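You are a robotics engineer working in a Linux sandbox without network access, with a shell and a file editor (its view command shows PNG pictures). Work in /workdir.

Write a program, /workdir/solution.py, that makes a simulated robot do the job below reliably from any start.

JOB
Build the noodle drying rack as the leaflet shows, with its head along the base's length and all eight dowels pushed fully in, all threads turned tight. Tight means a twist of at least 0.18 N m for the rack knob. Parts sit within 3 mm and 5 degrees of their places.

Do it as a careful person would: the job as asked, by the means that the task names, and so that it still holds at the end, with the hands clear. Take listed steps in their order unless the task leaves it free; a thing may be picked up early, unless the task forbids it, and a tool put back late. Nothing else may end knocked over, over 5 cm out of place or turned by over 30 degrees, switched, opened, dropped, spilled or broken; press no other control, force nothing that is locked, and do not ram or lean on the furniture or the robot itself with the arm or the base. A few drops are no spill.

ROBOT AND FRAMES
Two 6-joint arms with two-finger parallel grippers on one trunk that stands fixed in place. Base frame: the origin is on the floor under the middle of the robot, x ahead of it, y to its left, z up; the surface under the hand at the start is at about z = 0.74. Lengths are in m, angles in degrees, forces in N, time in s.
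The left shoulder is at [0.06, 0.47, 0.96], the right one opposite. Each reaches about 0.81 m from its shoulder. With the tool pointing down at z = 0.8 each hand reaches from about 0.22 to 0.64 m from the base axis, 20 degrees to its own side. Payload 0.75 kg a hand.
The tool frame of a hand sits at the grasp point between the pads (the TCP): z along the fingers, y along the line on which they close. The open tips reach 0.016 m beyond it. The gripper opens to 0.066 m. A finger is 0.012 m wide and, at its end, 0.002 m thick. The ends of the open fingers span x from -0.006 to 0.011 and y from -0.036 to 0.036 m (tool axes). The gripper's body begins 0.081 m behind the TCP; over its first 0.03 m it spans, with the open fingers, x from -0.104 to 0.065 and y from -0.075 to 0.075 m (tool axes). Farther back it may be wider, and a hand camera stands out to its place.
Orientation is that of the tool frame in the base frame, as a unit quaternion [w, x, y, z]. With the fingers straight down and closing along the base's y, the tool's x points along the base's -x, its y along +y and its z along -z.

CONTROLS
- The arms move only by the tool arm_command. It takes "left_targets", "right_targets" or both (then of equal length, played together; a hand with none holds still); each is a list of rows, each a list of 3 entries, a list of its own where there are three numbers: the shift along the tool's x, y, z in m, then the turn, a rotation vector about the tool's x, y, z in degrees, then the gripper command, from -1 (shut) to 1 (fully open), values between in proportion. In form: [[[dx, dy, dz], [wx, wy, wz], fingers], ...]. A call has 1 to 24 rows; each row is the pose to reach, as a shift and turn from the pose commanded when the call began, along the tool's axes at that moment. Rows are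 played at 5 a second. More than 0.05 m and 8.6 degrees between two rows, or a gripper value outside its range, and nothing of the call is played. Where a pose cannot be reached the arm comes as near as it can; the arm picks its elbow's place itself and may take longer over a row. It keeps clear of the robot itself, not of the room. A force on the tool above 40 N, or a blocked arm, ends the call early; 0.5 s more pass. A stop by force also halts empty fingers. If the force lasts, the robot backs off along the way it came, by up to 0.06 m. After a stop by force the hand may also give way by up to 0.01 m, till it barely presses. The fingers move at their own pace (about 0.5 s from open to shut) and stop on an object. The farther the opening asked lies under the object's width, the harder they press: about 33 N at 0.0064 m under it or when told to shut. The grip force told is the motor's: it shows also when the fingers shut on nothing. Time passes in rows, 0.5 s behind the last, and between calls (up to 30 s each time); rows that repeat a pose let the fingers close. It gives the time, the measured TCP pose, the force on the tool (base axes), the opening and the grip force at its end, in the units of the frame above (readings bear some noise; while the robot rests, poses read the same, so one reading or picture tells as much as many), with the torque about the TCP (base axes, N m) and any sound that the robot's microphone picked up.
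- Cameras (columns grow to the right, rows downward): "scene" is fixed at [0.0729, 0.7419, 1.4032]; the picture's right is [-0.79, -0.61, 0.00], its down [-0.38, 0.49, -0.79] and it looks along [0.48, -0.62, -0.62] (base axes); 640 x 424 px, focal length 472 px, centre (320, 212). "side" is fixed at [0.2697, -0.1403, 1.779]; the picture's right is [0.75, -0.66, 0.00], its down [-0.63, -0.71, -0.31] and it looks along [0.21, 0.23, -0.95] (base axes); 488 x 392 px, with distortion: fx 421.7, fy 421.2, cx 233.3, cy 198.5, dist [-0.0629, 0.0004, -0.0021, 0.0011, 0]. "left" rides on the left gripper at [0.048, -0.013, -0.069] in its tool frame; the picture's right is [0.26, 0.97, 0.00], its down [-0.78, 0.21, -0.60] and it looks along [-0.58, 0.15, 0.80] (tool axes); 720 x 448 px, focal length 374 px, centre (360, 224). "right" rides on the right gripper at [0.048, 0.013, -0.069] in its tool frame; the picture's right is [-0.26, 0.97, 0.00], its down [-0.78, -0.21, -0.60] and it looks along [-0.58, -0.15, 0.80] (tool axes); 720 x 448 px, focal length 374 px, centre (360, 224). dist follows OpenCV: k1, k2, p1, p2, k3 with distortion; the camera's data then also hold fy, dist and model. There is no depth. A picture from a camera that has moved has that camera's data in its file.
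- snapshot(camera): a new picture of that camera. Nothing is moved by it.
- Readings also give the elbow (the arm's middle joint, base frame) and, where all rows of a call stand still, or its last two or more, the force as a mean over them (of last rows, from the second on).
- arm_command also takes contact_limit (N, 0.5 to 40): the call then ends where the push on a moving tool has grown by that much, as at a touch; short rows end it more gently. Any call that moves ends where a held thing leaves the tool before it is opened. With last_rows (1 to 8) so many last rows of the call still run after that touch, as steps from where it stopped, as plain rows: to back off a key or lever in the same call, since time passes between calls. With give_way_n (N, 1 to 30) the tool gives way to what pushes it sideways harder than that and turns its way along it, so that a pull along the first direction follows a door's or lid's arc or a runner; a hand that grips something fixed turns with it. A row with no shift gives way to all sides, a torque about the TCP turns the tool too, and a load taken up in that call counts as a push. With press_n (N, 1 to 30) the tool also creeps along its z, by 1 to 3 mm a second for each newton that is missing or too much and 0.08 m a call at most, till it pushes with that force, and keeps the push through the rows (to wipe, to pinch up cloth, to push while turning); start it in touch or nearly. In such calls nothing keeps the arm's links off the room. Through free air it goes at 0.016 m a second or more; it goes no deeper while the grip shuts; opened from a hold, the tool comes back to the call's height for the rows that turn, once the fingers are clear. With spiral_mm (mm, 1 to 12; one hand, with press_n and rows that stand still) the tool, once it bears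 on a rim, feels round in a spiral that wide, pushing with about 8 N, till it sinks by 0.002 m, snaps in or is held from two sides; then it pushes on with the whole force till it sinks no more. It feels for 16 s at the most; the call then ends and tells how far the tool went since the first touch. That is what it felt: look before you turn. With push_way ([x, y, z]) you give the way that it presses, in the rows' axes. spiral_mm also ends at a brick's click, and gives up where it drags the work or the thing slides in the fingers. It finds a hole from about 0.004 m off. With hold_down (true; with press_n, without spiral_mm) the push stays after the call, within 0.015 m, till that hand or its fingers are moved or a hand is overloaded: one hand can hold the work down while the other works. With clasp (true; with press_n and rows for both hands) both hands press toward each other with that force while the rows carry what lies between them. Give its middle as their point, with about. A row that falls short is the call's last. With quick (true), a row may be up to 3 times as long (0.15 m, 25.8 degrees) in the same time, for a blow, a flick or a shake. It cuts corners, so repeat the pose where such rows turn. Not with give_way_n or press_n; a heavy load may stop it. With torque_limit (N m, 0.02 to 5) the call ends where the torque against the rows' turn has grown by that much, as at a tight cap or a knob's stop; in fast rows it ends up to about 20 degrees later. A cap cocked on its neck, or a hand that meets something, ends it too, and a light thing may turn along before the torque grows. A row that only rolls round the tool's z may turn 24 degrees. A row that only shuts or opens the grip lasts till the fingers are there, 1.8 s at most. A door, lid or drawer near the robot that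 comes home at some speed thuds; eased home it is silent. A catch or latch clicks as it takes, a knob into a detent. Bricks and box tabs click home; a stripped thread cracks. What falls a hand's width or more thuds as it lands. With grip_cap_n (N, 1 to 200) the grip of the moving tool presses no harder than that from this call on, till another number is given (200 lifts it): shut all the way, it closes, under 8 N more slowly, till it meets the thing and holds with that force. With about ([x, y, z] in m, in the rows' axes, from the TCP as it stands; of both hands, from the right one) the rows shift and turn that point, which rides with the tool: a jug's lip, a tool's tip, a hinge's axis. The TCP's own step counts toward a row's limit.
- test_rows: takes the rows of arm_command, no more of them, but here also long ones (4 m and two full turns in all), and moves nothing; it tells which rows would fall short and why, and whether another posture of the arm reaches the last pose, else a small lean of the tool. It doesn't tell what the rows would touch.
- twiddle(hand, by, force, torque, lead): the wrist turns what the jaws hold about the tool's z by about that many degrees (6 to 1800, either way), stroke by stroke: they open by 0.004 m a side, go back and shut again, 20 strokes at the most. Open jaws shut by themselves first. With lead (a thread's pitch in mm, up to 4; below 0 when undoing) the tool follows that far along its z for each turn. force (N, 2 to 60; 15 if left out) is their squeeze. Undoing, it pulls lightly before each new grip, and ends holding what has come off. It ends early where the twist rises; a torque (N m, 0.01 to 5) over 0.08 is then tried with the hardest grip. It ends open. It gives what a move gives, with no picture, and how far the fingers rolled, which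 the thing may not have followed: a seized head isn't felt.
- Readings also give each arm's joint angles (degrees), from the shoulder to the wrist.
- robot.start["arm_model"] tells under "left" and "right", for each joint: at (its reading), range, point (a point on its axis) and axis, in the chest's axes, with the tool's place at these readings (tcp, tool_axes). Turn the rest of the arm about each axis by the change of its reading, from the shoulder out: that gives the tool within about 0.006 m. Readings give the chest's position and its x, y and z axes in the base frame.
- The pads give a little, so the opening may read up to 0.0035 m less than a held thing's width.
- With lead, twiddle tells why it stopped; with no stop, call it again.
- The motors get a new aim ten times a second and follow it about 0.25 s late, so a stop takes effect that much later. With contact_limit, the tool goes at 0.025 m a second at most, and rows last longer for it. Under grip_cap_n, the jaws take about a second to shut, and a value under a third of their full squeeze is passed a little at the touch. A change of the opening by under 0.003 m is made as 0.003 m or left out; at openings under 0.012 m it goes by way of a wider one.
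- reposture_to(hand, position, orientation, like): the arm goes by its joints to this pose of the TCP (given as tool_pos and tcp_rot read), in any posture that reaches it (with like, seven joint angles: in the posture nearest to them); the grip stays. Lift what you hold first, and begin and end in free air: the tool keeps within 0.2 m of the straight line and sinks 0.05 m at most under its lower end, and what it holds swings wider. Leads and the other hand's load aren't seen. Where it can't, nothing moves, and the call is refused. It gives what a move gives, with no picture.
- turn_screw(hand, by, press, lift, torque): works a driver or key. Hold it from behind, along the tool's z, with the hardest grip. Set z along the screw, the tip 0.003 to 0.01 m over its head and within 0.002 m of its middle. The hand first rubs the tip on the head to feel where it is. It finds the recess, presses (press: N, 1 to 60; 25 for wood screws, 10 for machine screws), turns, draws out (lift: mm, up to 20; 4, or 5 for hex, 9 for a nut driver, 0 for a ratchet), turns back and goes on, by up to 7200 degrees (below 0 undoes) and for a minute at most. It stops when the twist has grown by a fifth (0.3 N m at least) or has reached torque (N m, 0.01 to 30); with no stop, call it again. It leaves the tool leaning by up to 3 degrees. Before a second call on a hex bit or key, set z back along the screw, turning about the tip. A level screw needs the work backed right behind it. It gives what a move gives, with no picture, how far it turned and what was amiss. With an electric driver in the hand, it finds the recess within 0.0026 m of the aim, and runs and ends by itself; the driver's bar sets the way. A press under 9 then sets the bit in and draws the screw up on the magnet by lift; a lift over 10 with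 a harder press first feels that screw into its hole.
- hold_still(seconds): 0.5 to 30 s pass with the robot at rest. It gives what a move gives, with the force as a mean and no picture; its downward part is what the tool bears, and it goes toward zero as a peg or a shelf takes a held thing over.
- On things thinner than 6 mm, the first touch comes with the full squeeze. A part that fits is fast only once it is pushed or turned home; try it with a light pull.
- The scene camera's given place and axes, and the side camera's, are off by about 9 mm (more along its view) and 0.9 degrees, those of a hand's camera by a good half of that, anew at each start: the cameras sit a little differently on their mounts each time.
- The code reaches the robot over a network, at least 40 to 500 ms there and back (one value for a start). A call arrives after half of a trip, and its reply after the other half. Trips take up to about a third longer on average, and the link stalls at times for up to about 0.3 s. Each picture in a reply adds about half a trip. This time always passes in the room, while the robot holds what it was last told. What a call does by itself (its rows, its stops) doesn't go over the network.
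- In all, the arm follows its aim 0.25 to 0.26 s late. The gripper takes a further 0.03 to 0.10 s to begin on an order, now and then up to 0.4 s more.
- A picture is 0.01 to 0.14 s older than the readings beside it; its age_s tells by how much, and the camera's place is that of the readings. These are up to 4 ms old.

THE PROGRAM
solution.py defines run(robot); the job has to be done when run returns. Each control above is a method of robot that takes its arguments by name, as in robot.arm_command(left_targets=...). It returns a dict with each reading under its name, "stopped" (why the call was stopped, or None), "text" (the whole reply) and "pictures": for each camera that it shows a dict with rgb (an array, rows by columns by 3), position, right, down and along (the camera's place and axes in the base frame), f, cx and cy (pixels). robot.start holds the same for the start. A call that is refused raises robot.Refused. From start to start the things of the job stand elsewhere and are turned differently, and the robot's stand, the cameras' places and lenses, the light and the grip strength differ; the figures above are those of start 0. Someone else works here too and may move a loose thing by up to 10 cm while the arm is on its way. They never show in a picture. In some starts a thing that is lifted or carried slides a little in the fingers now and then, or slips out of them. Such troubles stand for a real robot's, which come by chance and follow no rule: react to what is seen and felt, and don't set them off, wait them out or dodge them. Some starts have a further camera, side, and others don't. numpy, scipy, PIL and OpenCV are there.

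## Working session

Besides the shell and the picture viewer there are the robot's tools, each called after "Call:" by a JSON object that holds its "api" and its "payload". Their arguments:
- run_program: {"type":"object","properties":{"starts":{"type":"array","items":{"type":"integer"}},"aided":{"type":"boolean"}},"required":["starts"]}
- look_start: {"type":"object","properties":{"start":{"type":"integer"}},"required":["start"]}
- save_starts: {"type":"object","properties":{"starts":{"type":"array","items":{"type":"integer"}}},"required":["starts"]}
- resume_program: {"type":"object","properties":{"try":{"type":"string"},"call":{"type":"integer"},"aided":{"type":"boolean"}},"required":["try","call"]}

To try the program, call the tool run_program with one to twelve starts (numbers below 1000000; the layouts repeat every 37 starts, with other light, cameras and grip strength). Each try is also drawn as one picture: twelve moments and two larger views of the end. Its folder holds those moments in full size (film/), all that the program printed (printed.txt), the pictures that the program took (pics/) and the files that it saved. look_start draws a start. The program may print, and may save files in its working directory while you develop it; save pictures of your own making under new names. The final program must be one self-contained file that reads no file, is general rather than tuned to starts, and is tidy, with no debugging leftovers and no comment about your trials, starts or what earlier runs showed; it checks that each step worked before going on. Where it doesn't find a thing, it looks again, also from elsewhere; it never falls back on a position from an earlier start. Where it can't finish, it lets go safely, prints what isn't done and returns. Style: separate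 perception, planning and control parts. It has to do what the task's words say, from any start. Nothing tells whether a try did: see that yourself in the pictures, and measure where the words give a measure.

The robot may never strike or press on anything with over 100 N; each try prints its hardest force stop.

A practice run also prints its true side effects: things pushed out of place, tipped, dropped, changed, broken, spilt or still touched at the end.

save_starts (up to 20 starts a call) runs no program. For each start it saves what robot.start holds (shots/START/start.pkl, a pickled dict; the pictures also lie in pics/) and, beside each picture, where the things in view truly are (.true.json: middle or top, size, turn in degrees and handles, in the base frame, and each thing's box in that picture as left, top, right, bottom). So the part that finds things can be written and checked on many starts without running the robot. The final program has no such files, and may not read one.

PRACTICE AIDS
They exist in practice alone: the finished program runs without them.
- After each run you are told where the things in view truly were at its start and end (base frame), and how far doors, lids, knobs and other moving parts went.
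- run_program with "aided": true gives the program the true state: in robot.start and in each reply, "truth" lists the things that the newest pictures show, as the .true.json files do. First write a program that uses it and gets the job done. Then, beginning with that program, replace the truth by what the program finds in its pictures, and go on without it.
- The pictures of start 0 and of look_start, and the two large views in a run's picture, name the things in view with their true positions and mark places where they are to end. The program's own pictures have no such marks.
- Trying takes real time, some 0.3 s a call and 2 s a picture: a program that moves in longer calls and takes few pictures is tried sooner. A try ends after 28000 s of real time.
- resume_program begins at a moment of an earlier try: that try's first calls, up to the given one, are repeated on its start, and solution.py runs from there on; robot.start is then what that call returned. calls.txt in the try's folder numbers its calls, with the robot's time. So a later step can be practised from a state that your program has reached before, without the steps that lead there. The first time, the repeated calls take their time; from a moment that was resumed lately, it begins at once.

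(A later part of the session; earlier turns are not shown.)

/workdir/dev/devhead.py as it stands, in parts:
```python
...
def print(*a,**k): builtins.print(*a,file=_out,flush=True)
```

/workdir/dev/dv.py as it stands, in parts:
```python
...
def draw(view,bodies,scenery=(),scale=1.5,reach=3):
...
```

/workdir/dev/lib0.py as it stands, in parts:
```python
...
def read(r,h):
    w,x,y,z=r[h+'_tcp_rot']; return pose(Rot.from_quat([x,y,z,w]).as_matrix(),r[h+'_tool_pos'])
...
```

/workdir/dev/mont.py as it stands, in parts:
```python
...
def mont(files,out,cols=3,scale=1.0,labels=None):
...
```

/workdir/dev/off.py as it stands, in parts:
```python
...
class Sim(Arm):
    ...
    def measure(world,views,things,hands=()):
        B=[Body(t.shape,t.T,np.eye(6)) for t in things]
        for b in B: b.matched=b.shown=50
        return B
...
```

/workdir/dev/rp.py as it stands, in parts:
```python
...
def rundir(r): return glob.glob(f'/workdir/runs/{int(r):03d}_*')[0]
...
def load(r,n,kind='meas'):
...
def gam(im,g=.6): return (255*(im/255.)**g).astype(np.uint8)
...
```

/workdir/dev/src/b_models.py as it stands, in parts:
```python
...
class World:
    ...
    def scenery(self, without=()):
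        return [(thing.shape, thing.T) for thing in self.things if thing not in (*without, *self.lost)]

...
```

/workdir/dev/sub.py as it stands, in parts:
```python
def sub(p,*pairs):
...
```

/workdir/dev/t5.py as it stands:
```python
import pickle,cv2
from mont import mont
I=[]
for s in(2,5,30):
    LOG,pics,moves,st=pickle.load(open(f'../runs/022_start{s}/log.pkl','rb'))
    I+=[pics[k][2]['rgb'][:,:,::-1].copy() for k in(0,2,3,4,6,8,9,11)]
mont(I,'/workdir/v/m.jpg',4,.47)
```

```bash
cd /workdir/dev; cat src/g_job.py
```

```text
# ================================================================================ the job

class Job:
    """The steps of the leaflet. Each can be taken up again after a trouble."""
    MIDDLE = np.array([0.5, 0.0, TABLE_Z + 0.02])
    SIDE_PLACES = ((0.37, 0.2), (0.38, 0.38), (0.57, 0.36), (0.58, 0.2))

    def __init__(self, robot):
        link = Link(robot)
        self.arms = [Arm(link, side) for side in ('left', 'right')]
        self.cameras = {arm: Camera(arm) for arm in self.arms}
        self.world = World(self.arms)
        self.overviews = {arm: [] for arm in self.arms}

    # ---------------------------------------------------------------- getting about

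    def travel(self, arm, goal):
        self.check_holds()
        if not self.world.held(arm):
            arm.opening = FULL_GAP
        clearance = Clearance(arm, self.world, max(arm.opening, arm.gap()))
        arm.follow(plan_route(arm, clearance, goal), pause=2)

    def go(self, arm, tool):
        self.travel(arm, arm.solve(tool, np.zeros(6)))

    def park(self, arm):
        if np.abs(arm.joints() - park_posture(arm)).max() > 6:
            self.travel(arm, park_posture(arm))

    def park_all(self):
        for arm in sorted(self.arms, key=lambda arm: -arm.tool()[2, 3]):
            self.park(arm)

    def check_holds(self):
        for arm in self.arms:
            thing = self.world.held(arm)
            if thing and not arm.grips(GRIPS[thing.shape].width):
                self.world.lose(thing)
                raise Trouble(f'the {thing.name} slipped out of the {arm.side} hand')

    # ---------------------------------------------------------------- looking

    def look_over(self, arm, centre, count):
        """Views of a point of the table from postures that have not been used yet."""
        self.park(self.world.other(arm))
        views = []
        for q in plan_overviews(arm, self.world, np.array(centre), count, self.overviews[arm]):
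            self.overviews[arm].append(q)
            self.travel(arm, q)
            views.append(self.cameras[arm].view())
        return views

    def look_to_the_side(self, arm):
        side = np.sign(arm.kin.shoulder[1])
        return [view for x, y in self.SIDE_PLACES for view in self.look_over(arm, (x, side * y, TABLE_Z), 1)]

    def find_base(self):
        for arm in self.arms * 3:
            for view in self.look_over(arm, self.MIDDLE, 1):
                for _, T in likely_poses([view], BASE, count=1, least=0.55):
                    return T
        raise Trouble('the base is not to be seen')

    def survey(self):
        """Calibrates the arms and their cameras on the base, and finds all the things."""
        world = self.world
        world.things.clear()
        world.lost.clear()
        for arm in self.arms:
            arm.anchor()
        self.park_all()
        centre, central, views = self.find_base()[:3, 3], [], []
        for arm in self.arms:
            central += self.look_over(arm, centre, 6)
            views += self.look_to_the_side(arm)
        views += central
        rough = [found for view in central for found in likely_poses([view], BASE, count=1)]
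        for _, T in sorted(rough, key=lambda found: -found[0])[:3]:
            base = Thing(BASE, T)
            calibrate_on(world, central, [base], 0.02, 3)
            if calibrate_on(world, central, [base], 0.003, 0.5):
                break
        else:
            raise Trouble('the pictures of the base do not agree')
        for view in views:
            view.relocate()
        world.place(BASE, base.T)
        world.fitted.append(world.one(BASE))
        find_missing(world, views)
        calibrate_on(world, views, world.all(BASE, HEAD, POST), 0.002, 0.3)

    def find_all(self):
        """Looks for what is missing: first where it was last, then all over the table."""
        world = self.world
        free = [arm for arm in self.arms if not world.held(arm)]
        for wide in (False, False, True, True):
            views = []
            for place in {tuple(thing.T[:2, 3].round(1)) for thing in world.lost}:
                arm = min(free, key=lambda arm: norm(arm.kin.shoulder[:2] - place))
                views += self.look_over(arm, (*place, TABLE_Z), 2)
            for arm in free if wide and world.keep_out() else ():
                views += self.look_over(arm, self.MIDDLE, 2) + self.look_to_the_side(arm)
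            if views:
                find_missing(world, views)
        if world.keep_out():
            raise Trouble('not to be seen: ' + ', '.join(shape.name for shape in world.COUNTS if world.missing(shape)))

    def watch(self, arm, centre, subjects, across, count=1):
        """Close views of things around a point, each from a direction across those before."""
        views = []
        for _ in range(count):
            q, sight = plan_close_view(arm, self.world, centre, subjects, across)
            self.travel(arm, q)
            views.append(self.cameras[arm].view())
            across = [*across, sight]
        return views

    def locate(self, views, things, hands=()):
        """Updates things from close views. The first must show, or it counts as lost."""
        bodies = measure(self.world, views, things, hands)
        if not bodies[0].confirmed():
            self.world.lose(things[0])
            raise Trouble(f'the {things[0].name} is not where it was')
        for thing, body in list(zip(things, bodies))[::-1]:
            if body.confirmed():
                self.world.move(thing, body.T)
        return bodies

    # ---------------------------------------------------------------- taking and putting down

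    def close_on(self, grasp, grip):
        arm, thing = grasp.arm, grasp.thing
        self.park(self.world.other(arm))
        self.go(arm, backed(thing.T @ grasp.turn @ grasp.hold, STAND_OFF))
        for _ in range(3):
            self.locate([self.cameras[arm].view()], company(self.world, thing))
            tool = thing.T @ grasp.turn @ grasp.hold
            if norm(arm.short_of(backed(tool, STAND_OFF))) < 0.008:
                break
            arm.glide(backed(tool, STAND_OFF))
        try:
            self.pinch(arm, tool, grip)
        except Trouble:
            self.world.lose(thing)
            raise

    def pinch(self, arm, tool, grip):
        """Moves the opened fingers in, to a tool pose, and shuts them on what is there."""
        try:
            arm.opening = grip.opening
            arm.settle(backed(tool, 0.03), 0.0012, loose=tool[:3, 2])
            arm.settle(tool, 0.001, 0.006)
            arm.set_opening(0)
            if not arm.grips(grip.width):
                raise Trouble('the fingers did not close on the part')
        except Trouble:
            self.withdraw(arm, grip.opening)
            raise

    def take(self, grasp):
        self.close_on(grasp, GRIPS[grasp.thing.shape])
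        grasp.thing.holder, grasp.thing.local = grasp.arm, inv(grasp.hold)
        grasp.arm.glide(shifted(grasp.arm.tool(), LIFT), 0.012)
        self.check_holds()

    def withdraw(self, arm, opening):
        arm.relax()
        arm.set_opening(opening)
        arm.glide(backed(arm.tool(), 0.06), 0.012)

    def let_go(self, thing):
        arm = thing.holder
        thing.hand_over(None)
        self.withdraw(arm, GRIPS[thing.shape].opening)

    def set_aside(self, thing, seat, reserved=()):
        """Puts a thing on a free spot of the table from which it can be taken to its seat."""
        grasp, spot = plan_spot(self.world, thing, seat, reserved)
        arm = grasp.arm
        if not thing.holder:
            self.take(grasp)
        self.park(self.world.other(arm))
        self.go(arm, shifted(spot, LIFT) @ inv(thing.local))
        arm.settle(shifted(spot, 0.012 * EZ) @ inv(thing.local), 0.002)
        arm.glide(shifted(spot, -0.003 * EZ) @ inv(thing.local), 0.003, in_touch=True)
        self.check_holds()
        self.let_go(thing)
        thing.T = levelled(thing.T, MIDDLE_HEIGHT[thing.shape])

    def fetch(self, part, seat):
        """Gets a part into a hand so that it can be fitted."""
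        try:
            grasp = plan_turn(self.world, part, seat) if part.holder else plan_grasp(self.world, part, seat)
        except NoPlan:
            self.set_aside(part, seat)
            grasp = plan_grasp(self.world, part, seat)
        if not part.holder:
            self.take(grasp)

    # ---------------------------------------------------------------- fitting

    def present(self, part, seat, looks):
        """Holds a part before its seat and measures both."""
        world, arm = self.world, part.holder
        part.local = part.local @ inv(plan_turn(world, part, seat))
        self.go(arm, seat.place(seat.hover) @ inv(part.local))
        end = seat.leading_end(seat.hover)
        across = [seat.way] + [unit(end - apply(arm.tool(), arm.mount[:3, 3]))] * (looks == 1)
        views = self.watch(world.other(arm), end + 0.015 * seat.way, [part, seat.parent], across, looks)
        views.insert(0, self.cameras[arm].view())
        self.check_holds()
        body = self.locate(views, [seat.parent, part], arm.hand())[1]
        if not body.confirmed():
            raise Trouble(f'the {part.name} is not seen well in the hand')

    def enter(self, part, seat, depth):
        """Lines a part up with its seat and moves it in so far. Tells whether it got there."""
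        part.holder.settle(seat.aim(seat.hover) @ inv(part.local), 0.002)
        part.holder.settle(seat.aim(seat.depth + 0.004) @ inv(part.local), step=0.005, loose=seat.way)
        return self.advance(part, seat, seat.depth - depth)

    def advance(self, part, seat, short):
        part.holder.glide(seat.aim(short) @ inv(part.local), 0.003, in_touch=True)
        self.check_holds()
        return seat.offset(part.T)[0] < max(short, 0) + 0.003

    def back_out(self, part, seat):
        seat.misses += 1
        part.holder.glide(seat.place(seat.hover) @ inv(part.local), 0.004, in_touch=True)

    def inspect(self, seat, part, views):
        """How far the part is short of home and off its way, by the pictures."""
        parent, body = measure(self.world, views, [seat.parent, part])
        if parent.confirmed():
            self.world.move(seat.parent, parent.T)
        if not body.confirmed():
            return None
        part.T = body.T
        return seat.offset(part.T)

    def fit_part(self, seat):
        """Fits the post, the head or the knob, which all slide into place."""
        part = self.world.one(seat.shape)
        self.fetch(part, seat)
        arm = part.holder
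        self.present(part, seat, 2)
        if not (self.enter(part, seat, 0.007) and self.advance(part, seat, -0.003)):
            self.back_out(part, seat)
            raise Trouble(f'the {part.name} did not go in')
        self.let_go(part)
        offset = self.inspect(seat, part, [self.cameras[arm].view() for arm in (self.world.other(arm), arm)])
        if offset is None:
            self.world.lose(part)
        if offset is None or offset[0] > 0.003 or offset[1] > 0.006:
            raise Trouble(f'the {part.name} is not in its place')
        part.T = seat.place()
        self.world.fitted.append(part)

    def bring_within_reach(self):
        """Slides the base, by its post, to where the arms can do the rest."""
        world, base = self.world, self.world.one(BASE)
        for slides_made in range(6):
            base.T = nearest_turn(base.T, HALF_TURNS, np.eye(4))
            world.one(POST).T = base.T @ POST_ON_BASE
            way, in_the_way = plan_station(world, 1.5 + 0.7 * slides_made)
            if way is None:
                return
            head = Thing(HEAD, way[-1] @ POST_ON_BASE @ HEAD_ON_POST)
            seats = {HEAD: head_seat(Thing(POST, way[-1] @ POST_ON_BASE)), KNOB: knob_seat(head)}
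            for part in in_the_way:
                self.set_aside(part, seats[part.shape], [Thing(BASE, T) for T in way[::2]])
            grasp, way = plan_slide(world, way)
            if not grasp:
                raise NoPlan('no hand can slide the base')
            self.slide(grasp, way)
        raise Trouble('the base does not get to its place')

    def slide(self, grasp, way):
        arm, base = grasp.arm, self.world.one(BASE)
        self.close_on(grasp, POST_AS_HANDLE)
        hold = inv(base.T) @ arm.tool()
        tools = way @ POST_ON_BASE @ grasp.turn @ grasp.hold
        tools = shifted(tools, (arm.tool()[2, 3] - tools[0, 2, 3]) * EZ)
        try:
            drag(arm, tools)
        finally:
            self.world.move(base, levelled(arm.tool() @ inv(hold), MIDDLE_HEIGHT[BASE]))
            self.withdraw(arm, FULL_GAP)
        self.park(arm)
        self.locate(self.look_over(arm, base.T[:3, 3], 2), company(self.world, base))
        self.world.move(base, levelled(base.T, MIDDLE_HEIGHT[BASE]))

    def tighten(self):
        world, head, knob = self.world, self.world.one(HEAD), self.world.one(KNOB)
        arm = min(self.arms, key=lambda arm: twisting_cost(arm, head.T))
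        self.park(world.other(arm))
        self.go(arm, backed(over_knob(arm, head.T), 0.045))
        self.locate([self.cameras[arm].view()], [head])
        arm.opening = GRIPS[KNOB].opening
        try:
            arm.settle(backed(over_knob(arm, head.T), 0.035), 0.001)
            arm.settle(over_knob(arm, head.T), 0.0008, 0.006)
            twist_tight(arm, GRIPS[KNOB].opening - 0.005)
        finally:
            self.withdraw(arm, GRIPS[KNOB].opening)
        knob.T = shifted(knob.T, -THREAD_TRAVEL * EZ)

    def back_up(self, backer, seat):
        """Sets a hand's fingertips against the head, opposite a seat."""
        choice = plan_backing(self.world, backer, seat)
        self.go(backer, shifted(backed(backing_poses(seat)[choice], 0.04), 0.02 * seat.way))
        head, = measure(self.world, [self.cameras[backer].view()], [seat.parent], self.world.other(backer).hand())
        if not head.confirmed():
            raise Trouble(f'the {backer.side} hand does not see the head')
        tool = head.T @ inv(seat.parent.T) @ backing_poses(seat)[choice]
        backer.opening = BACKING_OPENING
        backer.settle(shifted(tool, 0.007 * seat.way), 0.002)
        backer.settle(tool, 0.001, 0.003)

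    def push_in(self, arm, dowel, seat):
        """Pushes a dowel home, with the other hand holding against it. If the dowel sticks in its
        hole, the hand lets go; if not, it draws the dowel back."""
        backer, grip, stuck_at = self.world.other(arm), GRIPS[DOWEL], seat.depth - 0.008
        self.back_up(backer, seat)
        backing = backer.tool()

        def short():
            return seat.offset(dowel.T)[0] - backer.short_of(backing) @ seat.way

        try:
            if seat.part:
                self.go(arm, backed(dowel.T @ grip.holds[0], 0.05))
                self.pinch(arm, dowel.T @ grip.holds[0], grip)
                dowel.hand_over(arm)
            with suppress(Stopped):
                if not seat.part:
                    self.enter(dowel, seat, 0.005)
                press_between(arm, backer, seat.way, short(), short() - stuck_at)
            if not seat.part and short() > stuck_at:
                self.back_out(dowel, seat)
                raise Trouble('the dowel missed its hole')
            dowel.hand_over(None)
            dowel.T, seat.part = seat.place(), dowel
            arm.set_opening(grip.opening)
        finally:
            backer.glide(shifted(backer.tool(), 0.015 * seat.way + 0.04 * EZ), 0.01)
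        arm.glide(backed(arm.tool(), 0.06), 0.012)

    def check_dowel(self, arm, seat):
        """Tells whether the dowel that sticks in a seat is fully in."""
        world, dowel, across = self.world, seat.part, [seat.way] * 3
        self.park(world.other(arm))
        for _ in range(3):
            views = self.watch(arm, seat.place(0.025)[:3, 3], [dowel, seat.parent], across)
            self.locate(views, [seat.parent])
            short = stand_out(world, views, seat, dowel)
            if short is not None:
                dowel.T = seat.place(max(short, 0))
                return short < 0.0012
            across.append(unit(dowel.T[:3, 3] - views[0].T[:3, 3]))
        seat.part = None
        world.lose(dowel)
        raise Trouble('the dowel does not stick in its hole')

    def fit_dowel(self, seat, later_seats):
        world = self.world
        arm = next(arm for arm in self.arms if arm.side in seat.sides)
        if not seat.part:
            held = [dowel for dowel in world.all(DOWEL) if dowel.holder]
            dowel = held[0] if held else plan_dowels(world, [seat, *later_seats])[1]
            self.fetch(dowel, seat)
            self.present(dowel, seat, 1)
            self.push_in(arm, dowel, seat)
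        if not self.check_dowel(arm, seat):
            self.push_in(arm, seat.part, seat)
            if not self.check_dowel(arm, seat):
                raise Trouble('the dowel is not fully in')
        world.fitted.append(seat.part)

    # ---------------------------------------------------------------- the order of work

    def steps(self):
        world = self.world
        yield 'looking over the table', self.survey
        yield 'finding all parts', self.find_all
        seat = post_seat(world.one(BASE))
        yield 'the post into the base', lambda: self.fit_part(seat)
        yield 'the base within reach', self.bring_within_reach
        seat = head_seat(world.one(POST))
        yield 'the head onto the post', lambda: self.fit_part(seat)
        seat = knob_seat(world.one(HEAD))
        yield 'the knob onto the stud', lambda: self.fit_part(seat)
        yield 'the knob tight', self.tighten
        orders = [[dowel_seat(world.one(HEAD), face, along) for face, along in product(faces, HOLES_ALONG_HEAD)]
                  for faces in ((1, -1), (-1, 1))]
        seats = min(orders, key=lambda seats: plan_dowels(world, seats)[0])
        while seats:
            seat = seats.pop(0)
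            yield seat.name, lambda: self.fit_dowel(seat, seats)
        yield 'the hands clear', self.park_all

    def run(self):
        for name, step in self.steps():
            for attempt in range(5):
                try:
                    if attempt:
                        self.check_holds()
                        if self.world.lost:
                            self.find_all()
                    step()
                    break
                except Trouble as trouble:
                    print(f'{name}: {trouble}')
            else:
                print(f'Not done: {name} and all that follows it.')
                return
        print('The rack is built.')


def run(robot):
    Job(robot).run()
```

```bash
cd /workdir/runs; for s in 1 2; do echo "--- $s"; cut -c1-220 029_start$s/out.txt | head -40; done; echo; cut -c1-220 029_start4/out.txt | tail -50
```

```text
--- 1
== 0 looking over the table call 0 t=0.0 real 0
   calibrate 12 [1.27 1.88 2.03]
   calibrate 12 [1.31 1.73 2.11]
   [50] find_missing: still {}
   calibrate 20 [1.4  1.86 3.52]
== 1 finding all parts call 50 t=130.0 real 91
== 2 the post into the base call 50 t=130.0 real 91
   [53] measure post 87/89 d=[ 0.3 -0.9  0.7] 0.1deg
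   [50-59] take post left cost 0.7 gap 0.0294
   [67] measure base 215/249 d=[-0.5 -1.1 -0.1] 0.1deg post 248/268 d=[-0.2 -0.3 -0.2] 1.4deg relerr [0.3 0.6 0.6]
   [59-67] present [44.56  0.88]
   [70-71] advance False want 19 got [23.65  0.81]
the post into the base: the post did not go in
   [79] measure base 225/254 d=[-0.4 -0.1  0.5] 0.1deg post 244/273 d=[0.1 0.1 0.3] 0.8deg relerr [ 0.7  1.  -0. ]
   [72-79] present [46.95  0.84]
   [80-81] advance False want 19 got [26.34  1.9 ]
the post into the base: the post did not go in
   [89] measure base 222/259 d=[ 0.4  0.5 -0.2] 0.1deg post 251/275 d=[-0.   0.1  0.4] 0.9deg relerr [0.4 0.8 0.8]
   [82-89] present [48.78  1.36]
   [95-96] advance False want 19 got [23.89  2.34]
the post into the base: the post did not go in
   [104] measure base 213/248 d=[-0.  -0.4  0.7] 0.1deg post 248/275 d=[-0.2  0.1  0.1] 1.5deg relerr [0.5 1.2 0.1]
   [97-104] present [46.09  0.65]
   [108-109] advance False want 19 got [23.49  0.27]
the post into the base: the post did not go in
   [117] measure base 226/271 d=[ 0.5  0.4 -0.9] 0.1deg post 256/280 d=[ 0.1 -0.   0.3] 0.2deg relerr [0.1 1.2 1.1]
   [110-117] present [49.06  0.11]
   [122-123] advance False want 19 got [27.16  1.85]
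the post into the base: the post did not go in
Not done: the post into the base and all that follows it.
--- 2
== 0 looking over the table call 0 t=0.0 real 0
   calibrate 12 [0.83 1.04 1.76]
   calibrate 12 [0.71 1.05 1.69]
   [49] find_missing: still {}
   calibrate 19 [0.76 1.33 3.65]
== 1 finding all parts call 49 t=105.7 real 81
== 2 the post into the base call 49 t=105.7 real 81
   [52] measure post 80/80 d=[-0.1  0.1  0.3] 0.2deg
   [49-61] take post left cost 0.7 gap 0.0293
   [68] measure base 211/262 d=[-1.  -0.6  0.2] 0.3deg post 234/263 d=[-0.1  0.  -0.2] 0.9deg relerr [0.7 1.3 0.9]
   [61-68] present [45.88  3.29]
   [78-79] advance False want 19 got [24.5   0.62]
the post into the base: the post did not go in
   [87] measure base 208/265 d=[-0.1 -0.8 -0.1] 0.3deg post 228/260 d=[0. 0. 0.] 0.5deg relerr [1.  1.8 0.7]
   [80-87] present [46.68  0.36]
   [91-92] advance False want 19 got [25.15  2.98]
the post into the base: the post did not go in
   [99] measure base 206/257 d=[-0.3  0.2 -0. ] 0.1deg post 223/258 d=[-0.1  0.1  0.3] 0.8deg relerr [0.8 1.4 1.1]
   [93-99] present [46.08  1.14]
   [102-103] advance False want 19 got [26.3   2.53]
the post into the base: the post did not go in
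   [111] measure base 205/254 d=[ 0.1 -0.  -0. ] 0.1deg post 234/259 d=[-0.   0.  -0.3] 0.1deg relerr [1.7 1.1 0.6]
   [104-111] present [45.56  0.64]
   [116-117] advance False want 19 got [24.1   0.89]
the post into the base: the post did not go in
   [125] measure base 203/260 d=[ 0.4 -0.3  0.6] 0.1deg post 219/254 d=[-0.1  0.2 -0.5] 0.7deg relerr [ 1.3  1.6 -1.7]
   [118-125] present [44.32  0.9 ]
   [132-133] advance False want 19 got [25.06  1.08]
the post into the base: the post did not go in
Not done: the post into the base and all that follows it.

   [77] measure base 118/129 d=[-1.2  0.5  0.1] 0.2deg post 194/202 d=[ 1.5 -0.4  0.8] 1.9deg relerr [ 3.5 -0.8  1.7]
   [77-77] inspect [1.73 3.37]
== 3 the base within reach call 77 t=217.6 real 149
   [82] measure knob 46/58 d=[1.1 0.  0.8] 0.1deg
   [77-88] take knob left cost 0.5 gap 0.0338
   [77-94] set_aside knob [0.33 0.15 0.75]
   [97] measure post 58/66 d=[1.9 0.3 0.5] 1.0deg base 50/51 d=[-0.5 -0.5 -0.6] 0.4deg relerr [-2.5 -0.4 -1.1]
   drag end [ 0.41 -0.17  0.03] [('rack base', [0.38, -0.036, 0.757], 81.0, 0), ('rack post', [0.377, -0.037, 0.866], -9.0, 2)]
   [116] measure base 326/344 d=[ 1.1 19.5  1.1] 9.6deg post 81/106 d=[-0.3 19.6  2. ] 2.4deg relerr [-1.4  0.   1. ]
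   [94-116] slide right [ 0.37 -0.06] -0 -> [ 0.37 -0.04] -9
== 4 the head onto the post call 116 t=325.8 real 220
   [118] measure head 82/97 d=[0.4 0.7 1. ] 0.2deg
   [116-124] take head right cost 0.9 gap 0.0517
   [131] measure post 91/99 d=[-0.1 -1.5  1.2] 1.0deg head 458/471 d=[-0.4 -0.3 -0.6] 0.4deg relerr [1.3 1.1 0.2]
   [124-131] present [58.22  1.59]
   [135-136] advance True want 22 got [21.35  0.88]
   [136-137] advance True want -3 got [1.2  0.58]
   [142] measure post 18/18 d=[ 0.3  0.7 -0. ] 0.9deg head 267/289 d=[-0.3  1.2 -0.7] 0.5deg relerr [ 0.4  1.1 -0.5]
   [142-142] inspect [0.49 1.03]
== 5 the knob onto the stud call 142 t=387.9 real 269
   [145] measure knob 53/62 d=[-0.2 -0.1  0.3] 0.1deg
   [142-149] take knob left cost 1.2 gap 0.0346
   [156] measure head 488/579 d=[1.4 1.9 1. ] 0.7deg knob 124/152 d=[-0.3  0.3 -0. ] 0.4deg relerr [ 0.1 -0.4 -0. ]
   [149-156] present [22.97  4.61]
   [163-164] advance False want 0 got [7.09 2.67]
the knob onto the stud: the knob did not go in
   [172] measure head 460/553 d=[-0.5  0.1  0. ] 0.1deg knob 126/156 d=[ 0.  -0.1 -0.3] 1.4deg relerr [-0.4 -0.9 -0.6]
   [165-172] present [23.44  0.91]
   [174-175] advance True want 0 got [2.03 0.83]
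   [175-176] advance True want -3 got [0.13 0.66]
   [181] measure head 296/345 d=[ 0.4 -1.6 -0.4] 0.5deg knob 114/129 d=[ 0.2 -1.  -0.2] 0.2deg relerr [0.3 0.1 0.3]
   [181-181] inspect [0.32 0.11]
== 6 the knob tight call 181 t=485.2 real 345
   [184] measure head 40/45 d=[2.8 1.5 1.1] 0.5deg
   [220] STOP a move was stopped: stopped in row 11 (right hand): the torque grew by the amount asked; the commanded pose is now the measured one
      roll 140.0 at 40.0 gap 0.0327 [0.13, -0.13, 0.06]
      roll 42.6 at 41.5 gap 0.0327 [-0.21, 0.03, 0.27]
      roll 44.1 at 42.9 gap 0.0327 [-0.23, 0.11, 0.34]
      roll 45.5 at 43.8 gap 0.0327 [0.18, -0.21, 0.4]
      roll 46.4 at 44.5 gap 0.0327 [0.19, -0.16, 0.43]
      roll 47.1 at 45.4 gap 0.0327 [0.17, -0.18, 0.52]
      roll 48.0 at 46.2 gap 0.0327 [0.11, -0.12, 0.43]
      roll 48.8 at 46.5 gap 0.0327 [-0.1, 0.04, 0.57]
      roll 46.5 at 46.3 gap 0.0327 [-0.29, 0.03, 0.08]
the knob tight: the right arm cannot reach a pose that it needs
the knob tight: the left arm cannot reach a pose that it needs
the knob tight: the left arm cannot reach a pose that it needs
the knob tight: the left arm cannot reach a pose that it needs
the knob tight: the left arm cannot reach a pose that it needs
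Not done: the knob tight and all that follows it.
```

```bash
cd /workdir/dev; cat rp.py t11.py; cut -c1-250 ../runs/029_start3/out.txt
```

```text
# replay of saved measurements
from dv import *
SH={x.name:x for x in World.COUNTS}
def rundir(r): return glob.glob(f'/workdir/runs/{int(r):03d}_*')[0]
class StillArm(Arm):
    def motors(s): return s.q
    def gap(s): return s.g
def load(r,n,kind='meas'):
    d=rundir(r); ws,vs,idx,hands,arms=pickle.load(open(f'{d}/{kind}_{n}.pkl','rb'))
    st0=pickle.load(open(sorted(glob.glob(d+'/state_*.pkl'))[0],'rb'))[0]
    link=ReplayLink(st0); A={}
    for h in('left','right'):
        a=A[h]=StillArm(link,h); a.offsets,a.mount,a.g,T=arms[h]; a.q=a.kin.inverse(T)-a.offsets
    W=World(list(A.values()))
    for name,T,local,h,fitted,lost in ws:
        t=Thing(SH[name],local); t.holder=A.get(h); W.things.append(t); W.fitted+=[t]*(fitted>0); W.lost+=[t]*lost
    V=[]
    for k,T in vs:
        png,f,c,m,g,side=pickle.load(open(f'{d}/view_{k}.pkl','rb')); a=A[side]; q,g0=a.q,a.g; a.q,a.g=m,g
        v=View(a,dict(rgb=cv2.imdecode(png,1),f=f,cx=c[0]+.5,cy=c[1]+.5),np.zeros(3)); v.n=k; a.q,a.g=q,g0; V.append(v)
    things=[W.things[i] for i in idx]
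    H=[h for a in W.arms for h in a.hand() if any(np.abs(h[1]-T).max()<1e-4 for T in hands)]
    return W,V,things,H
def crop(im,v,p,half=60,scale=1.5):
    c=((v.project(p)+.5)*scale).astype(int); h=int(half*scale); im=np.pad(im,((h,h),(h,h),(0,0)))
    c=np.clip(c,0,[im.shape[1]-2*h,im.shape[0]-2*h]); return im[c[1]:c[1]+2*h,c[0]:c[0]+2*h]
def gam(im,g=.6): return (255*(im/255.)**g).astype(np.uint8)
def state(r,i):
    d=rundir(r); st0,_,n,arms,ws=pickle.load(open(f'{d}/state_{i}.pkl','rb')); link=ReplayLink(st0); A={}
    for h,x in zip(('left','right'),arms):
        a=A[h]=StillArm(link,h); a.offsets,a.mount,a.aim,a.trim,a.opening=x[:5]; a.q=a.aim; a.g=a.opening or .011
    W=World(list(A.values()))
    for name,T,local,h,fitted,lost in ws:
        t=Thing(SH[name],local); t.holder=A.get(h); W.things.append(t); W.fitted+=[t]*(fitted>0); W.lost+=[t]*lost
    return W
from rp import *
r=sys.argv[1]; ims=[];L=[]
_fit=fit
def fit(views,bodies,*a,**k):
    # keep the given views for drawing
    out=_fit(views,bodies,*a,**k); return out
for n in sys.argv[3:]:
    W,V,th,H=load(r,n); B=measure(W,V,th,H)
    for v in V:
        if sys.argv[2]=='f': ims.append(gam(draw(v,B,W.scenery(th)+H,scale=1),.7))
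        else: ims.append(gam(crop(draw(v,B,W.scenery(th)+H,scale=4),v,apply(B[1].T,.085*EX),45,4),.7))
        L.append(f'{n} {v.arm.side}')
    s=[dowel_seat(Thing(HEAD,B[0].T),f,a) for f in(1,-1) for a in HOLES_ALONG_HEAD]
    tip=apply(B[1].T,.08*EX); s=min(s,key=lambda s:norm(s.leading_end(.03)-tip))
    print(n,[(b.matched,b.shown) for b in B],(inv(s.place())@np.r_[tip,1])[:3]*1000-[80,0,0], 'sd',np.sqrt(np.diag(B[0].covariance))*[1e3,1e3,1e3,1,1,1])
mont(ims,'/workdir/v/m.jpg',2 if sys.argv[2]=='f' else 4,1,L)
== 0 looking over the table call 0 t=0.0 real 0
   calibrate 12 [1.1  1.51 2.29]
   calibrate 12 [0.77 1.12 1.66]
   [48] find_missing: still {}
   calibrate 16 [0.9  1.74 3.09]
== 1 finding all parts call 48 t=106.1 real 81
== 2 the post into the base call 48 t=106.1 real 81
   [51] measure post 54/54 d=[ 0.2 -0.4  0. ] 0.1deg
   [48-58] take post left cost 0.7 gap 0.0293
   [65] measure base 192/201 d=[-0.4 -0.1 -0.5] 0.1deg post 213/245 d=[0.2 0.4 0.7] 0.7deg relerr [ 1.8 -0.7  1.1]
   [58-65] present [47.12  3.62]
   [68-69] advance True want 19 got [19.73  0.75]
   [69-70] advance True want -3 got [0.84 1.35]
   [75] measure base 113/117 d=[-0.4  0.2  0.3] 0.1deg post 174/204 d=[ 3.1 -0.6  2.4] 1.5deg relerr [ 4.9 -0.7  2.9]
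   [75-75] inspect [2.93 5.08]
== 3 the base within reach call 75 t=178.1 real 133
   [78] measure head 64/92 d=[-0.6  1.   1. ] 0.1deg
   [75-85] take head right cost 0.7 gap 0.0515
   [75-91] set_aside head [ 0.35 -0.36  0.76]
   [95] measure knob 38/52 d=[ 0.7 -0.   0.8] 0.1deg
   [91-99] take knob left cost 0.5 gap 0.0323
   [91-106] set_aside knob [0.3  0.12 0.75]
   [108] measure post 97/108 d=[2.1 0.1 0.9] 0.7deg base 46/48 d=[ 0.4  0.8 -0. ] 0.2deg relerr [-1.6  0.9 -1. ]
   drag end [ 4.26  2.38 -0.5 ] [('rack base', [0.383, -0.083, 0.757], -72.0, 0), ('rack post', [0.38, -0.086, 0.872], -72.0, 2)]
   [128] measure base 238/259 d=[-2.6  8.3  0.1] 1.3deg post 62/63 d=[-2.1  7.5  1.5] 0.6deg relerr [ 0.5 -0.8  1.4]
   [106-128] slide left [ 0.39 -0.08] 18 -> [ 0.38 -0.08] 19
== 4 the head onto the post call 128 t=304.5 real 221
   [131] measure head 90/91 d=[0.1 1.3 1.6] 0.2deg
   [128-135] take head right cost 0.6 gap 0.0515
   [143] measure post 101/109 d=[ 0.  -0.2  1.4] 0.7deg head 418/444 d=[-0.5  0.2  0.1] 0.2deg relerr [-0.8  1.2 -0.5]
   [135-143] present [57.47  0.44]
   [146-147] advance True want 22 got [21.94  0.45]
   [147-148] advance True want -3 got [0.57 0.45]
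   [153] measure post 17/17 d=[ 0.3  0.2 -0. ] 0.6deg head 270/288 d=[-0.2 -0.  -0.4] 0.3deg relerr [-0.3  1.2 -0.9]
   [153-153] inspect [0.13 0.32]
== 5 the knob onto the stud call 153 t=361.3 real 268
   [157] measure knob 48/56 d=[-2.2 -1.   0.4] 0.0deg
   [153-163] take knob right cost 1.3 gap 0.0348
   [170] measure head 456/496 d=[-0.6  0.2  0.7] 0.4deg knob 105/135 d=[-0.9  0.1  1. ] 1.4deg relerr [-0.1 -0.2 -0. ]
   [163-170] present [23.98  3.36]
   [176-177] advance True want 0 got [0.14 1.7 ]
   [177-178] advance True want -3 got [-0.02  0.53]
   [183] measure head 263/281 d=[-0.5  0.5 -0.4] 0.3deg knob 111/128 d=[-1.3  0.  -0.1] 0.4deg relerr [-0.2 -0.4  0.3]
   [183-183] inspect [0.29 0.54]
== 6 the knob tight call 183 t=423.7 real 314
   [187] measure head 73/74 d=[ 0.4 -0.8  0.1] 0.2deg
   [225] STOP a move was stopped: stopped in row 10 (right hand): the torque grew by the amount asked; the commanded pose is now the measured one
      roll 140.0 at 17.8 gap 0.0329 [-0.05, 0.15, 0.05]
      roll 20.4 at 19.9 gap 0.0329 [-0.11, 0.16, 0.11]
      roll 22.5 at 22.0 gap 0.0327 [-0.22, 0.23, 0.18]
      roll 24.6 at 23.6 gap 0.0325 [-0.19, 0.24, 0.22]
      roll 26.2 at 25.0 gap 0.0323 [-0.17, 0.26, 0.27]
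      roll 27.6 at 26.1 gap 0.0323 [-0.12, 0.21, 0.35]
      roll 28.7 at 27.1 gap 0.0323 [-0.11, 0.21, 0.43]
      roll 29.7 at 27.9 gap 0.0323 [-0.1, 0.2, 0.47]
      roll 30.5 at 28.5 gap 0.0323 [-0.09, 0.23, 0.46]
      roll 28.5 at 28.2 gap 0.0323 [-0.21, 0.04, 0.07]
== 7 dowel 1 into the left side call 237 t=544.7 real 412
   [240] measure dowel 63/63 d=[-0.6  2.2  1.3] 0.1deg dowel rest 43/44 d=[-0.4  0.6 -0.1] 0.2deg
   [237-249] take dowel left cost 0.6 gap 0.0106
   [253] measure head 157/165 d=[1.3 0.3 0.7] 1.0deg dowel 58/71 d=[ 0.6 -1.4 -0.6] 0.4deg relerr [-1.   0.   0.8]
   [249-253] present [46.92  0.3 ]
   [255] measure head 151/169 d=[ 0.  -1.2 -0.2] 0.1deg
   [264-265] advance True want 18 got [18.62  0.94]
   [275] press 20.1 | 3:0.4 6:6.7 6:14.0 6:20.2 6:22.0 6:21.6 9:21.7 12:22.0 15:22.4 15:22.2 | drift [2.2 2.5 4.1]
   [281] measure head 163/176 d=[-0.6 -0.1 -0.1] 1.4deg
   [278-281] check_dowel True 0.0
== 8 dowel 2 into the left side call 281 t=634.1 real 478
   [283] measure dowel 61/61 d=[-0.9  2.7 -0.1] 0.2deg dowel rest 63/67 d=[ 0.   0.2 -0.1] 0.1deg
   [281-289] take dowel left cost 0.5 gap 0.0106
   [293] measure head 144/152 d=[ 0.3  0.3 -0.3] 0.1deg dowel 48/68 d=[ 0.2 -0.1 -1. ] 0.2deg relerr [-0.6  0.3  0.6]
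   [289-293] present [44.7   4.83]
   [295] measure head 94/123 d=[ 0.1 -1.2 -0.3] 0.2deg
   [301-302] advance True want 18 got [17.44  0.14]
   [312] press 17.4 | 3:3.5 3:7.6 3:11.7 3:16.2 3:17.6 6:17.8 9:17.7 12:17.5 15:17.5 15:17.6 | drift [1.6 1.8 3.3]
   [318] measure head 163/165 d=[-0.5 -0.1 -0.1] 0.2deg
   [315-318] check_dowel True 0.0
== 9 dowel 3 into the left side call 318 t=709.4 real 534
   [320] measure dowel 64/64 d=[-0.2  1.3  0.4] 0.1deg dowel rest 52/60 d=[-0.1  0.   0. ] 0.2deg
   [318-325] take dowel left cost 0.0 gap 0.0106
   [329] measure head 97/110 d=[ 0.   0.5 -0.2] 0.1deg dowel 80/86 d=[ 0.9 -2.3 -0.3] 0.4deg relerr [-1.9  1.1  0.6]
   [325-329] present [42.67  3.61]
   [331] measure head 119/142 d=[ 0.2 -2.  -0.3] 0.2deg
   [340-341] advance True want 18 got [19.19  0.89]
   [354] press 19.2 | 3:3.2 3:6.4 3:9.2 3:13.0 3:15.7 3:17.8 3:19.5 3:20.5 6:20.2 9:20.2 12:20.3 15:20.3 15:20.4 | drift [2.2 2.2 2.9]
   [360] measure head 103/103 d=[ 0.6 -0.7 -0. ] 0.1deg
   [357-360] check_dowel True 0.2
== 10 dowel 4 into the left side call 360 t=792.6 real 601
   [363] measure dowel 64/64 d=[-0.5  1.1  0.1] 0.1deg dowel rest 66/74 d=[0.3 0.1 0. ] 0.2deg relerr [ 1.2 -2.7 -1.6]
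   [360-369] take dowel left cost 0.0 gap 0.0106
   [373] measure head 107/119 d=[-0.3  0.9 -0.1] 0.1deg dowel 81/87 d=[ 0.4 -0.7 -0.5] 0.3deg relerr [-0.9  1.4  1.1]
   [369-373] present [39.66  1.61]
   [375] measure head 94/110 d=[ 0.3 -1.8  0. ] 0.3deg
   [382-383] advance True want 18 got [17.63  0.44]
   [394] press 17.6 | 3:3.7 3:7.6 3:12.0 3:16.0 3:18.8 3:19.3 6:19.3 9:19.5 12:19.4 15:19.2 15:19.1 | drift [3.7 3.9 3.1]
   [400] measure head 52/53 d=[-0.1 -0.5  0.5] 0.8deg
   [397-400] check_dowel True 0.0
== 11 dowel 1 into the right side call 400 t=873.5 real 674
   [403] measure dowel 64/64 d=[-1.1 -1.6  1.2] 0.2deg dowel rest 26/38 d=[-0.9 -0.5  0.1] 0.3deg
   [400-409] take dowel right cost 0.3 gap 0.0106
   [414] measure head 60/82 d=[ 0.5 -0.8 -0.9] 0.1deg dowel 89/92 d=[-1.   1.7 -0.3] 0.3deg relerr [ 1.2 -0.8  0.4]
   [409-414] present [41.26  1.34]
   [416] measure head 112/135 d=[-0.1  1.2  0.9] 0.1deg
   [426-427] advance True want 18 got [16.7   1.28]
   [438] press 15.6 | 3:4.5 3:9.2 3:14.6 3:17.8 3:17.8 6:18.0 9:17.9 12:18.4 15:19.7 18:24.2 18:24.2 | drift [1.6 2.9 1. ]
   [444] measure head 126/178 d=[0.1 0.6 0.2] 0.5deg
   [441-444] check_dowel True 0.0
== 12 dowel 2 into the right side call 444 t=963.0 real 755
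   [446] measure dowel 61/61 d=[-1.4 -0.6  1.1] 0.3deg dowel rest 47/52 d=[-0.2  1.4 -0.3] 0.3deg
   [444-451] take dowel right cost 0.7 gap 0.0106
   [456] measure head 79/102 d=[-0.5 -0.5 -0. ] 0.2deg dowel 89/94 d=[-1.1  2.2 -1.8] 0.2deg relerr [ 1.8 -0.  -0.3]
   [451-456] present [41.1   1.43]
   [458] measure head 98/105 d=[-0.2  0.9  0.4] 0.1deg
   [466-467] advance True want 18 got [17.77  0.44]
   [478] press 17.8 | 3:4.1 3:8.2 3:12.0 3:17.3 3:19.0 3:18.7 6:18.8 9:18.9 12:19.0 15:19.0 15:18.8 | drift [1.8 1.5 1.1]
   [484] measure head 125/182 d=[-0.6  0.4  0.1] 0.3deg
   [481-484] check_dowel True 0.0
== 13 dowel 3 into the right side call 484 t=1040.8 real 825
   [486] measure dowel 60/60 d=[-0.1 -1.7  0.5] 0.0deg dowel rest 33/47 d=[ 1.3 -0.6 -0. ] 0.2deg
   [484-492] take dowel right cost 0.0 gap 0.0106
   [497] measure head 58/82 d=[ 0.6 -0.6 -0.1] 0.3deg dowel 102/106 d=[-1.   1.9 -1.3] 0.2deg relerr [ 1.6  0.5 -0.3]
   [492-497] present [40.17  0.39]
   [499] measure head 114/118 d=[-0.1  1.1  0. ] 0.3deg
   [504-505] advance True want 18 got [19.31  1.36]
   [515] press 19.2 | 3:0.2 6:11.2 6:21.8 6:21.6 9:21.7 12:21.8 15:22.3 18:26.9 18:32.5 18:32.9 | drift [2.6 4.3 1.6]
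   [521] measure head 86/112 d=[0.  0.9 0.1] 0.5deg
   [518-521] check_dowel True 0.0
== 14 dowel 4 into the right side call 521 t=1114.7 real 888
   [523] measure dowel 63/63 d=[-1.4 -0.7  0.2] 0.1deg dowel rest 52/74 d=[ 0.5 -0.6  0.1] 0.3deg relerr [ 3.3  3.4 -2.7]
   [521-527] take dowel right cost 0.0 gap 0.0106
   [531] measure head 43/84 d=[-0.1 -0.5  0.1] 0.3deg dowel 92/111 d=[-1.6  3.3 -2.2] 0.3deg relerr [0.8 1.2 0.2]
dowel 4 into the right side: the head is not where it was
   [553] find_missing: still {}
   [557] measure head 44/81 d=[ 0.1 -0.1  1.3] 0.9deg dowel 89/109 d=[-1.6  3.2 -2.3] 0.4deg relerr [1.1 0.6 0. ]
dowel 4 into the right side: the head is not where it was
   [579] find_missing: still {}
   [583] measure head 48/81 d=[ 0.2 -0.   1.5] 0.8deg dowel 92/112 d=[-1.7  3.4 -2.2] 0.4deg relerr [0.9 1.4 0.4]
   [579-583] present [39.98  3.02]
   [585] measure head 85/85 d=[-0.2  1.   0.2] 0.1deg
   [593-594] advance True want 18 got [18.79  1.02]
   [602] press 19.2 | 3:0.4 6:11.2 6:20.9 6:21.6 9:21.5 12:21.7 15:21.5 15:21.6 | drift [2. 4. 2.]
   [608] measure head 74/78 d=[-0.4  0.3 -0.1] 1.0deg
   [605-608] check_dowel True 0.0
== 15 the hands clear call 608 t=1301.6 real 1025
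The rack is built.
```

```bash
cd /workdir/dev; cat dv.py | head -60; cat mont.py; ls ../runs/029_start1 | head -80; ls ../runs/029_start1/film
```

```text
from dl import *
from mont import mont
class ReplayLink:
    def __init__(s,st): s.robot=FakeRobot(st); s.readings=st; s.pic=None
    def call(s,name,camera): return {'pictures':{camera:s.pic}}
def load022(s):
    LOG,pics,moves,st=pickle.load(open(f'/workdir/runs/022_start{s}/log.pkl','rb'))
    link=ReplayLink(st); A={h:Arm(link,h) for h in('left','right')}; C={c:Camera(A[c]) for c in A}; V=[]
    for tag,c,p,r in pics:
        if c not in A: continue
        link.pic=p; link.readings=r; v=C[c].view(); v.tag=tag; v.name=c; V.append(v)
    return A,V,C
def true_things(s):
    D=things(s); out=[]
    for n,sh,off in(('rack base',BASE,90),('rack post',POST,180),('rack head',HEAD,90),('rack knob',KNOB,0),('dowel',DOWEL,0),('dowel rest',REST,0),('leaflet',LEAFLET,90)):
        for t in D.get(n,[]):
            T=level(*t['centre'],t['yaw']+off)
            if sh is LEAFLET: T=T@pose(p=(-.096,0,-.133))
            out.append(Thing(sh,T))
    return out
def draw(view,bodies,scenery=(),scale=1.5,reach=3):
    im=cv2.resize(np.clip(view.rgb,0,255).astype(np.uint8)[:,:,::-1],None,fx=scale,fy=scale,interpolation=cv2.INTER_CUBIC)
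    scene=[(b.shape,b.T) for b in bodies]+list(scenery)
    for b in bodies:
        P,N,mode,*k=visible_edges(view,b.shape,b.T,scene)
        if not len(P): continue
        uv=view.project(P); off,sure=find_edges(view,uv,N,mode,*k,reach)
        for p,o,su,m in zip(uv,off,sure,mode):
            c=(255,0,0) if su<.23 else (0,0,255) if abs(o)>1.5 else [(0,255,0),(0,255,255),(255,255,0)][m]
            cv2.circle(im,tuple(((p+0.5)*scale*16-8).astype(int)),18,c,-1,cv2.LINE_AA,4)
    return im
import sys,cv2,numpy as np
def mont(files,out,cols=3,scale=1.0,labels=None):
    ims=[]
    for i,f in enumerate(files):
        im=cv2.imread(f) if isinstance(f,str) else f.copy()
        if scale!=1: im=cv2.resize(im,None,fx=scale,fy=scale,interpolation=cv2.INTER_AREA if scale<1 else cv2.INTER_CUBIC)
        lab=labels[i] if labels else (f.split('/')[-1][:-4] if isinstance(f,str) else str(i))
        cv2.putText(im,lab,(4,16),0,0.5,(0,255,255),1,cv2.LINE_AA); ims.append(im)
    H=max(i.shape[0] for i in ims);W=max(i.shape[1] for i in ims)
    ims=[np.pad(i,((0,H-i.shape[0]),(0,W-i.shape[1]),(0,0))) for i in ims]
    cols=min(cols,len(ims))
    while len(ims)%cols: ims.append(np.zeros_like(ims[0]))
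    cv2.imwrite(out,np.vstack([np.hstack(ims[i:i+cols]) for i in range(0,len(ims),cols)]),[cv2.IMWRITE_JPEG_QUALITY,92])
if __name__=='__main__':
    mont(sys.argv[3:],'/workdir/v/m.jpg',int(sys.argv[1]),float(sys.argv[2]))
calls.txt
film
film.png
find_50.pkl
log.pkl
meas_104.pkl
meas_117.pkl
meas_53.pkl
meas_67.pkl
meas_79.pkl
meas_89.pkl
out.txt
pics
printed.txt
solution.py
state_0.pkl
state_1.pkl
state_2.pkl
view_10.pkl
view_100.pkl
view_103.pkl
view_104.pkl
view_113.pkl
view_116.pkl
view_117.pkl
view_12.pkl
view_14.pkl
view_16.pkl
view_18.pkl
view_20.pkl
view_22.pkl
view_24.pkl
view_27.pkl
view_30.pkl
view_32.pkl
view_34.pkl
view_36.pkl
view_38.pkl
view_41.pkl
view_43.pkl
view_45.pkl
view_47.pkl
view_50.pkl
view_53.pkl
view_6.pkl
view_63.pkl
view_66.pkl
view_67.pkl
view_75.pkl
view_78.pkl
view_79.pkl
view_8.pkl
view_85.pkl
view_88.pkl
view_89.pkl
00_0s.png
01_21s.png
02_37s.png
03_60s.png
04_80s.png
05_103s.png
06_130s.png
07_165s.png
08_198s.png
09_242s.png
10_288s.png
11_323s.png
```

```bash
cd /workdir/dev; export OMP_NUM_THREADS=1 OPENBLAS_NUM_THREADS=1
python - <<'E'
from sub import sub
sub('../rp.py' if False else 'rp.py',"def rundir(r): return glob.glob(f'/workdir/runs/{int(r):03d}_*')[0]","def rundir(r):\n    r,_,s=str(r).partition(':'); return glob.glob(f'/workdir/runs/{int(r):03d}_start'+(s or '*'))[0]") if False else None
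s=open('rp.py').read().replace("def rundir(r): return glob.glob(f'/workdir/runs/{int(r):03d}_*')[0]","def rundir(r):\n    r,_,s=str(r).partition(':'); return glob.glob(f'/workdir/runs/{int(r):03d}_start'+(s or '*'))[0]")
open('rp.py','w').write(s)
E
cat sub.py; cat > t20.py <<'E'
from rp import *
# draw fits: run n... (full pictures)
r=sys.argv[1]; ims=[];L=[]
for n in sys.argv[2:]:
    W,V,th,H=load(r,n); B=measure(W,V,th,H)
    for v in V:
        ims.append(gam(draw(v,B,W.scenery(th)+H,scale=1),.7)); L.append(f'{n} {v.arm.side}')
    print(n,[(b.shape.name,b.matched,b.shown) for b in B])
mont(ims,'/workdir/v/m.jpg',2,1,L)
E
python t20.py 29:1 67
```

```text
def sub(p,*pairs):
    p='/workdir/dev/src/'+p; s=open(p).read()
    for a,b in zip(pairs[::2],pairs[1::2]):
        if isinstance(a,tuple):
            i=s.index(a[0]); j=s.index(a[1],i) if a[1] else len(s); s=s[:i]+b+s[j:]
        else:
            assert s.count(a)==1,(a,s.count(a)); s=s.replace(a,b)
    open(p,'w').write(s)
67 [('base', np.int64(211), np.int64(249)), ('post', np.int64(247), np.int64(268))]
```

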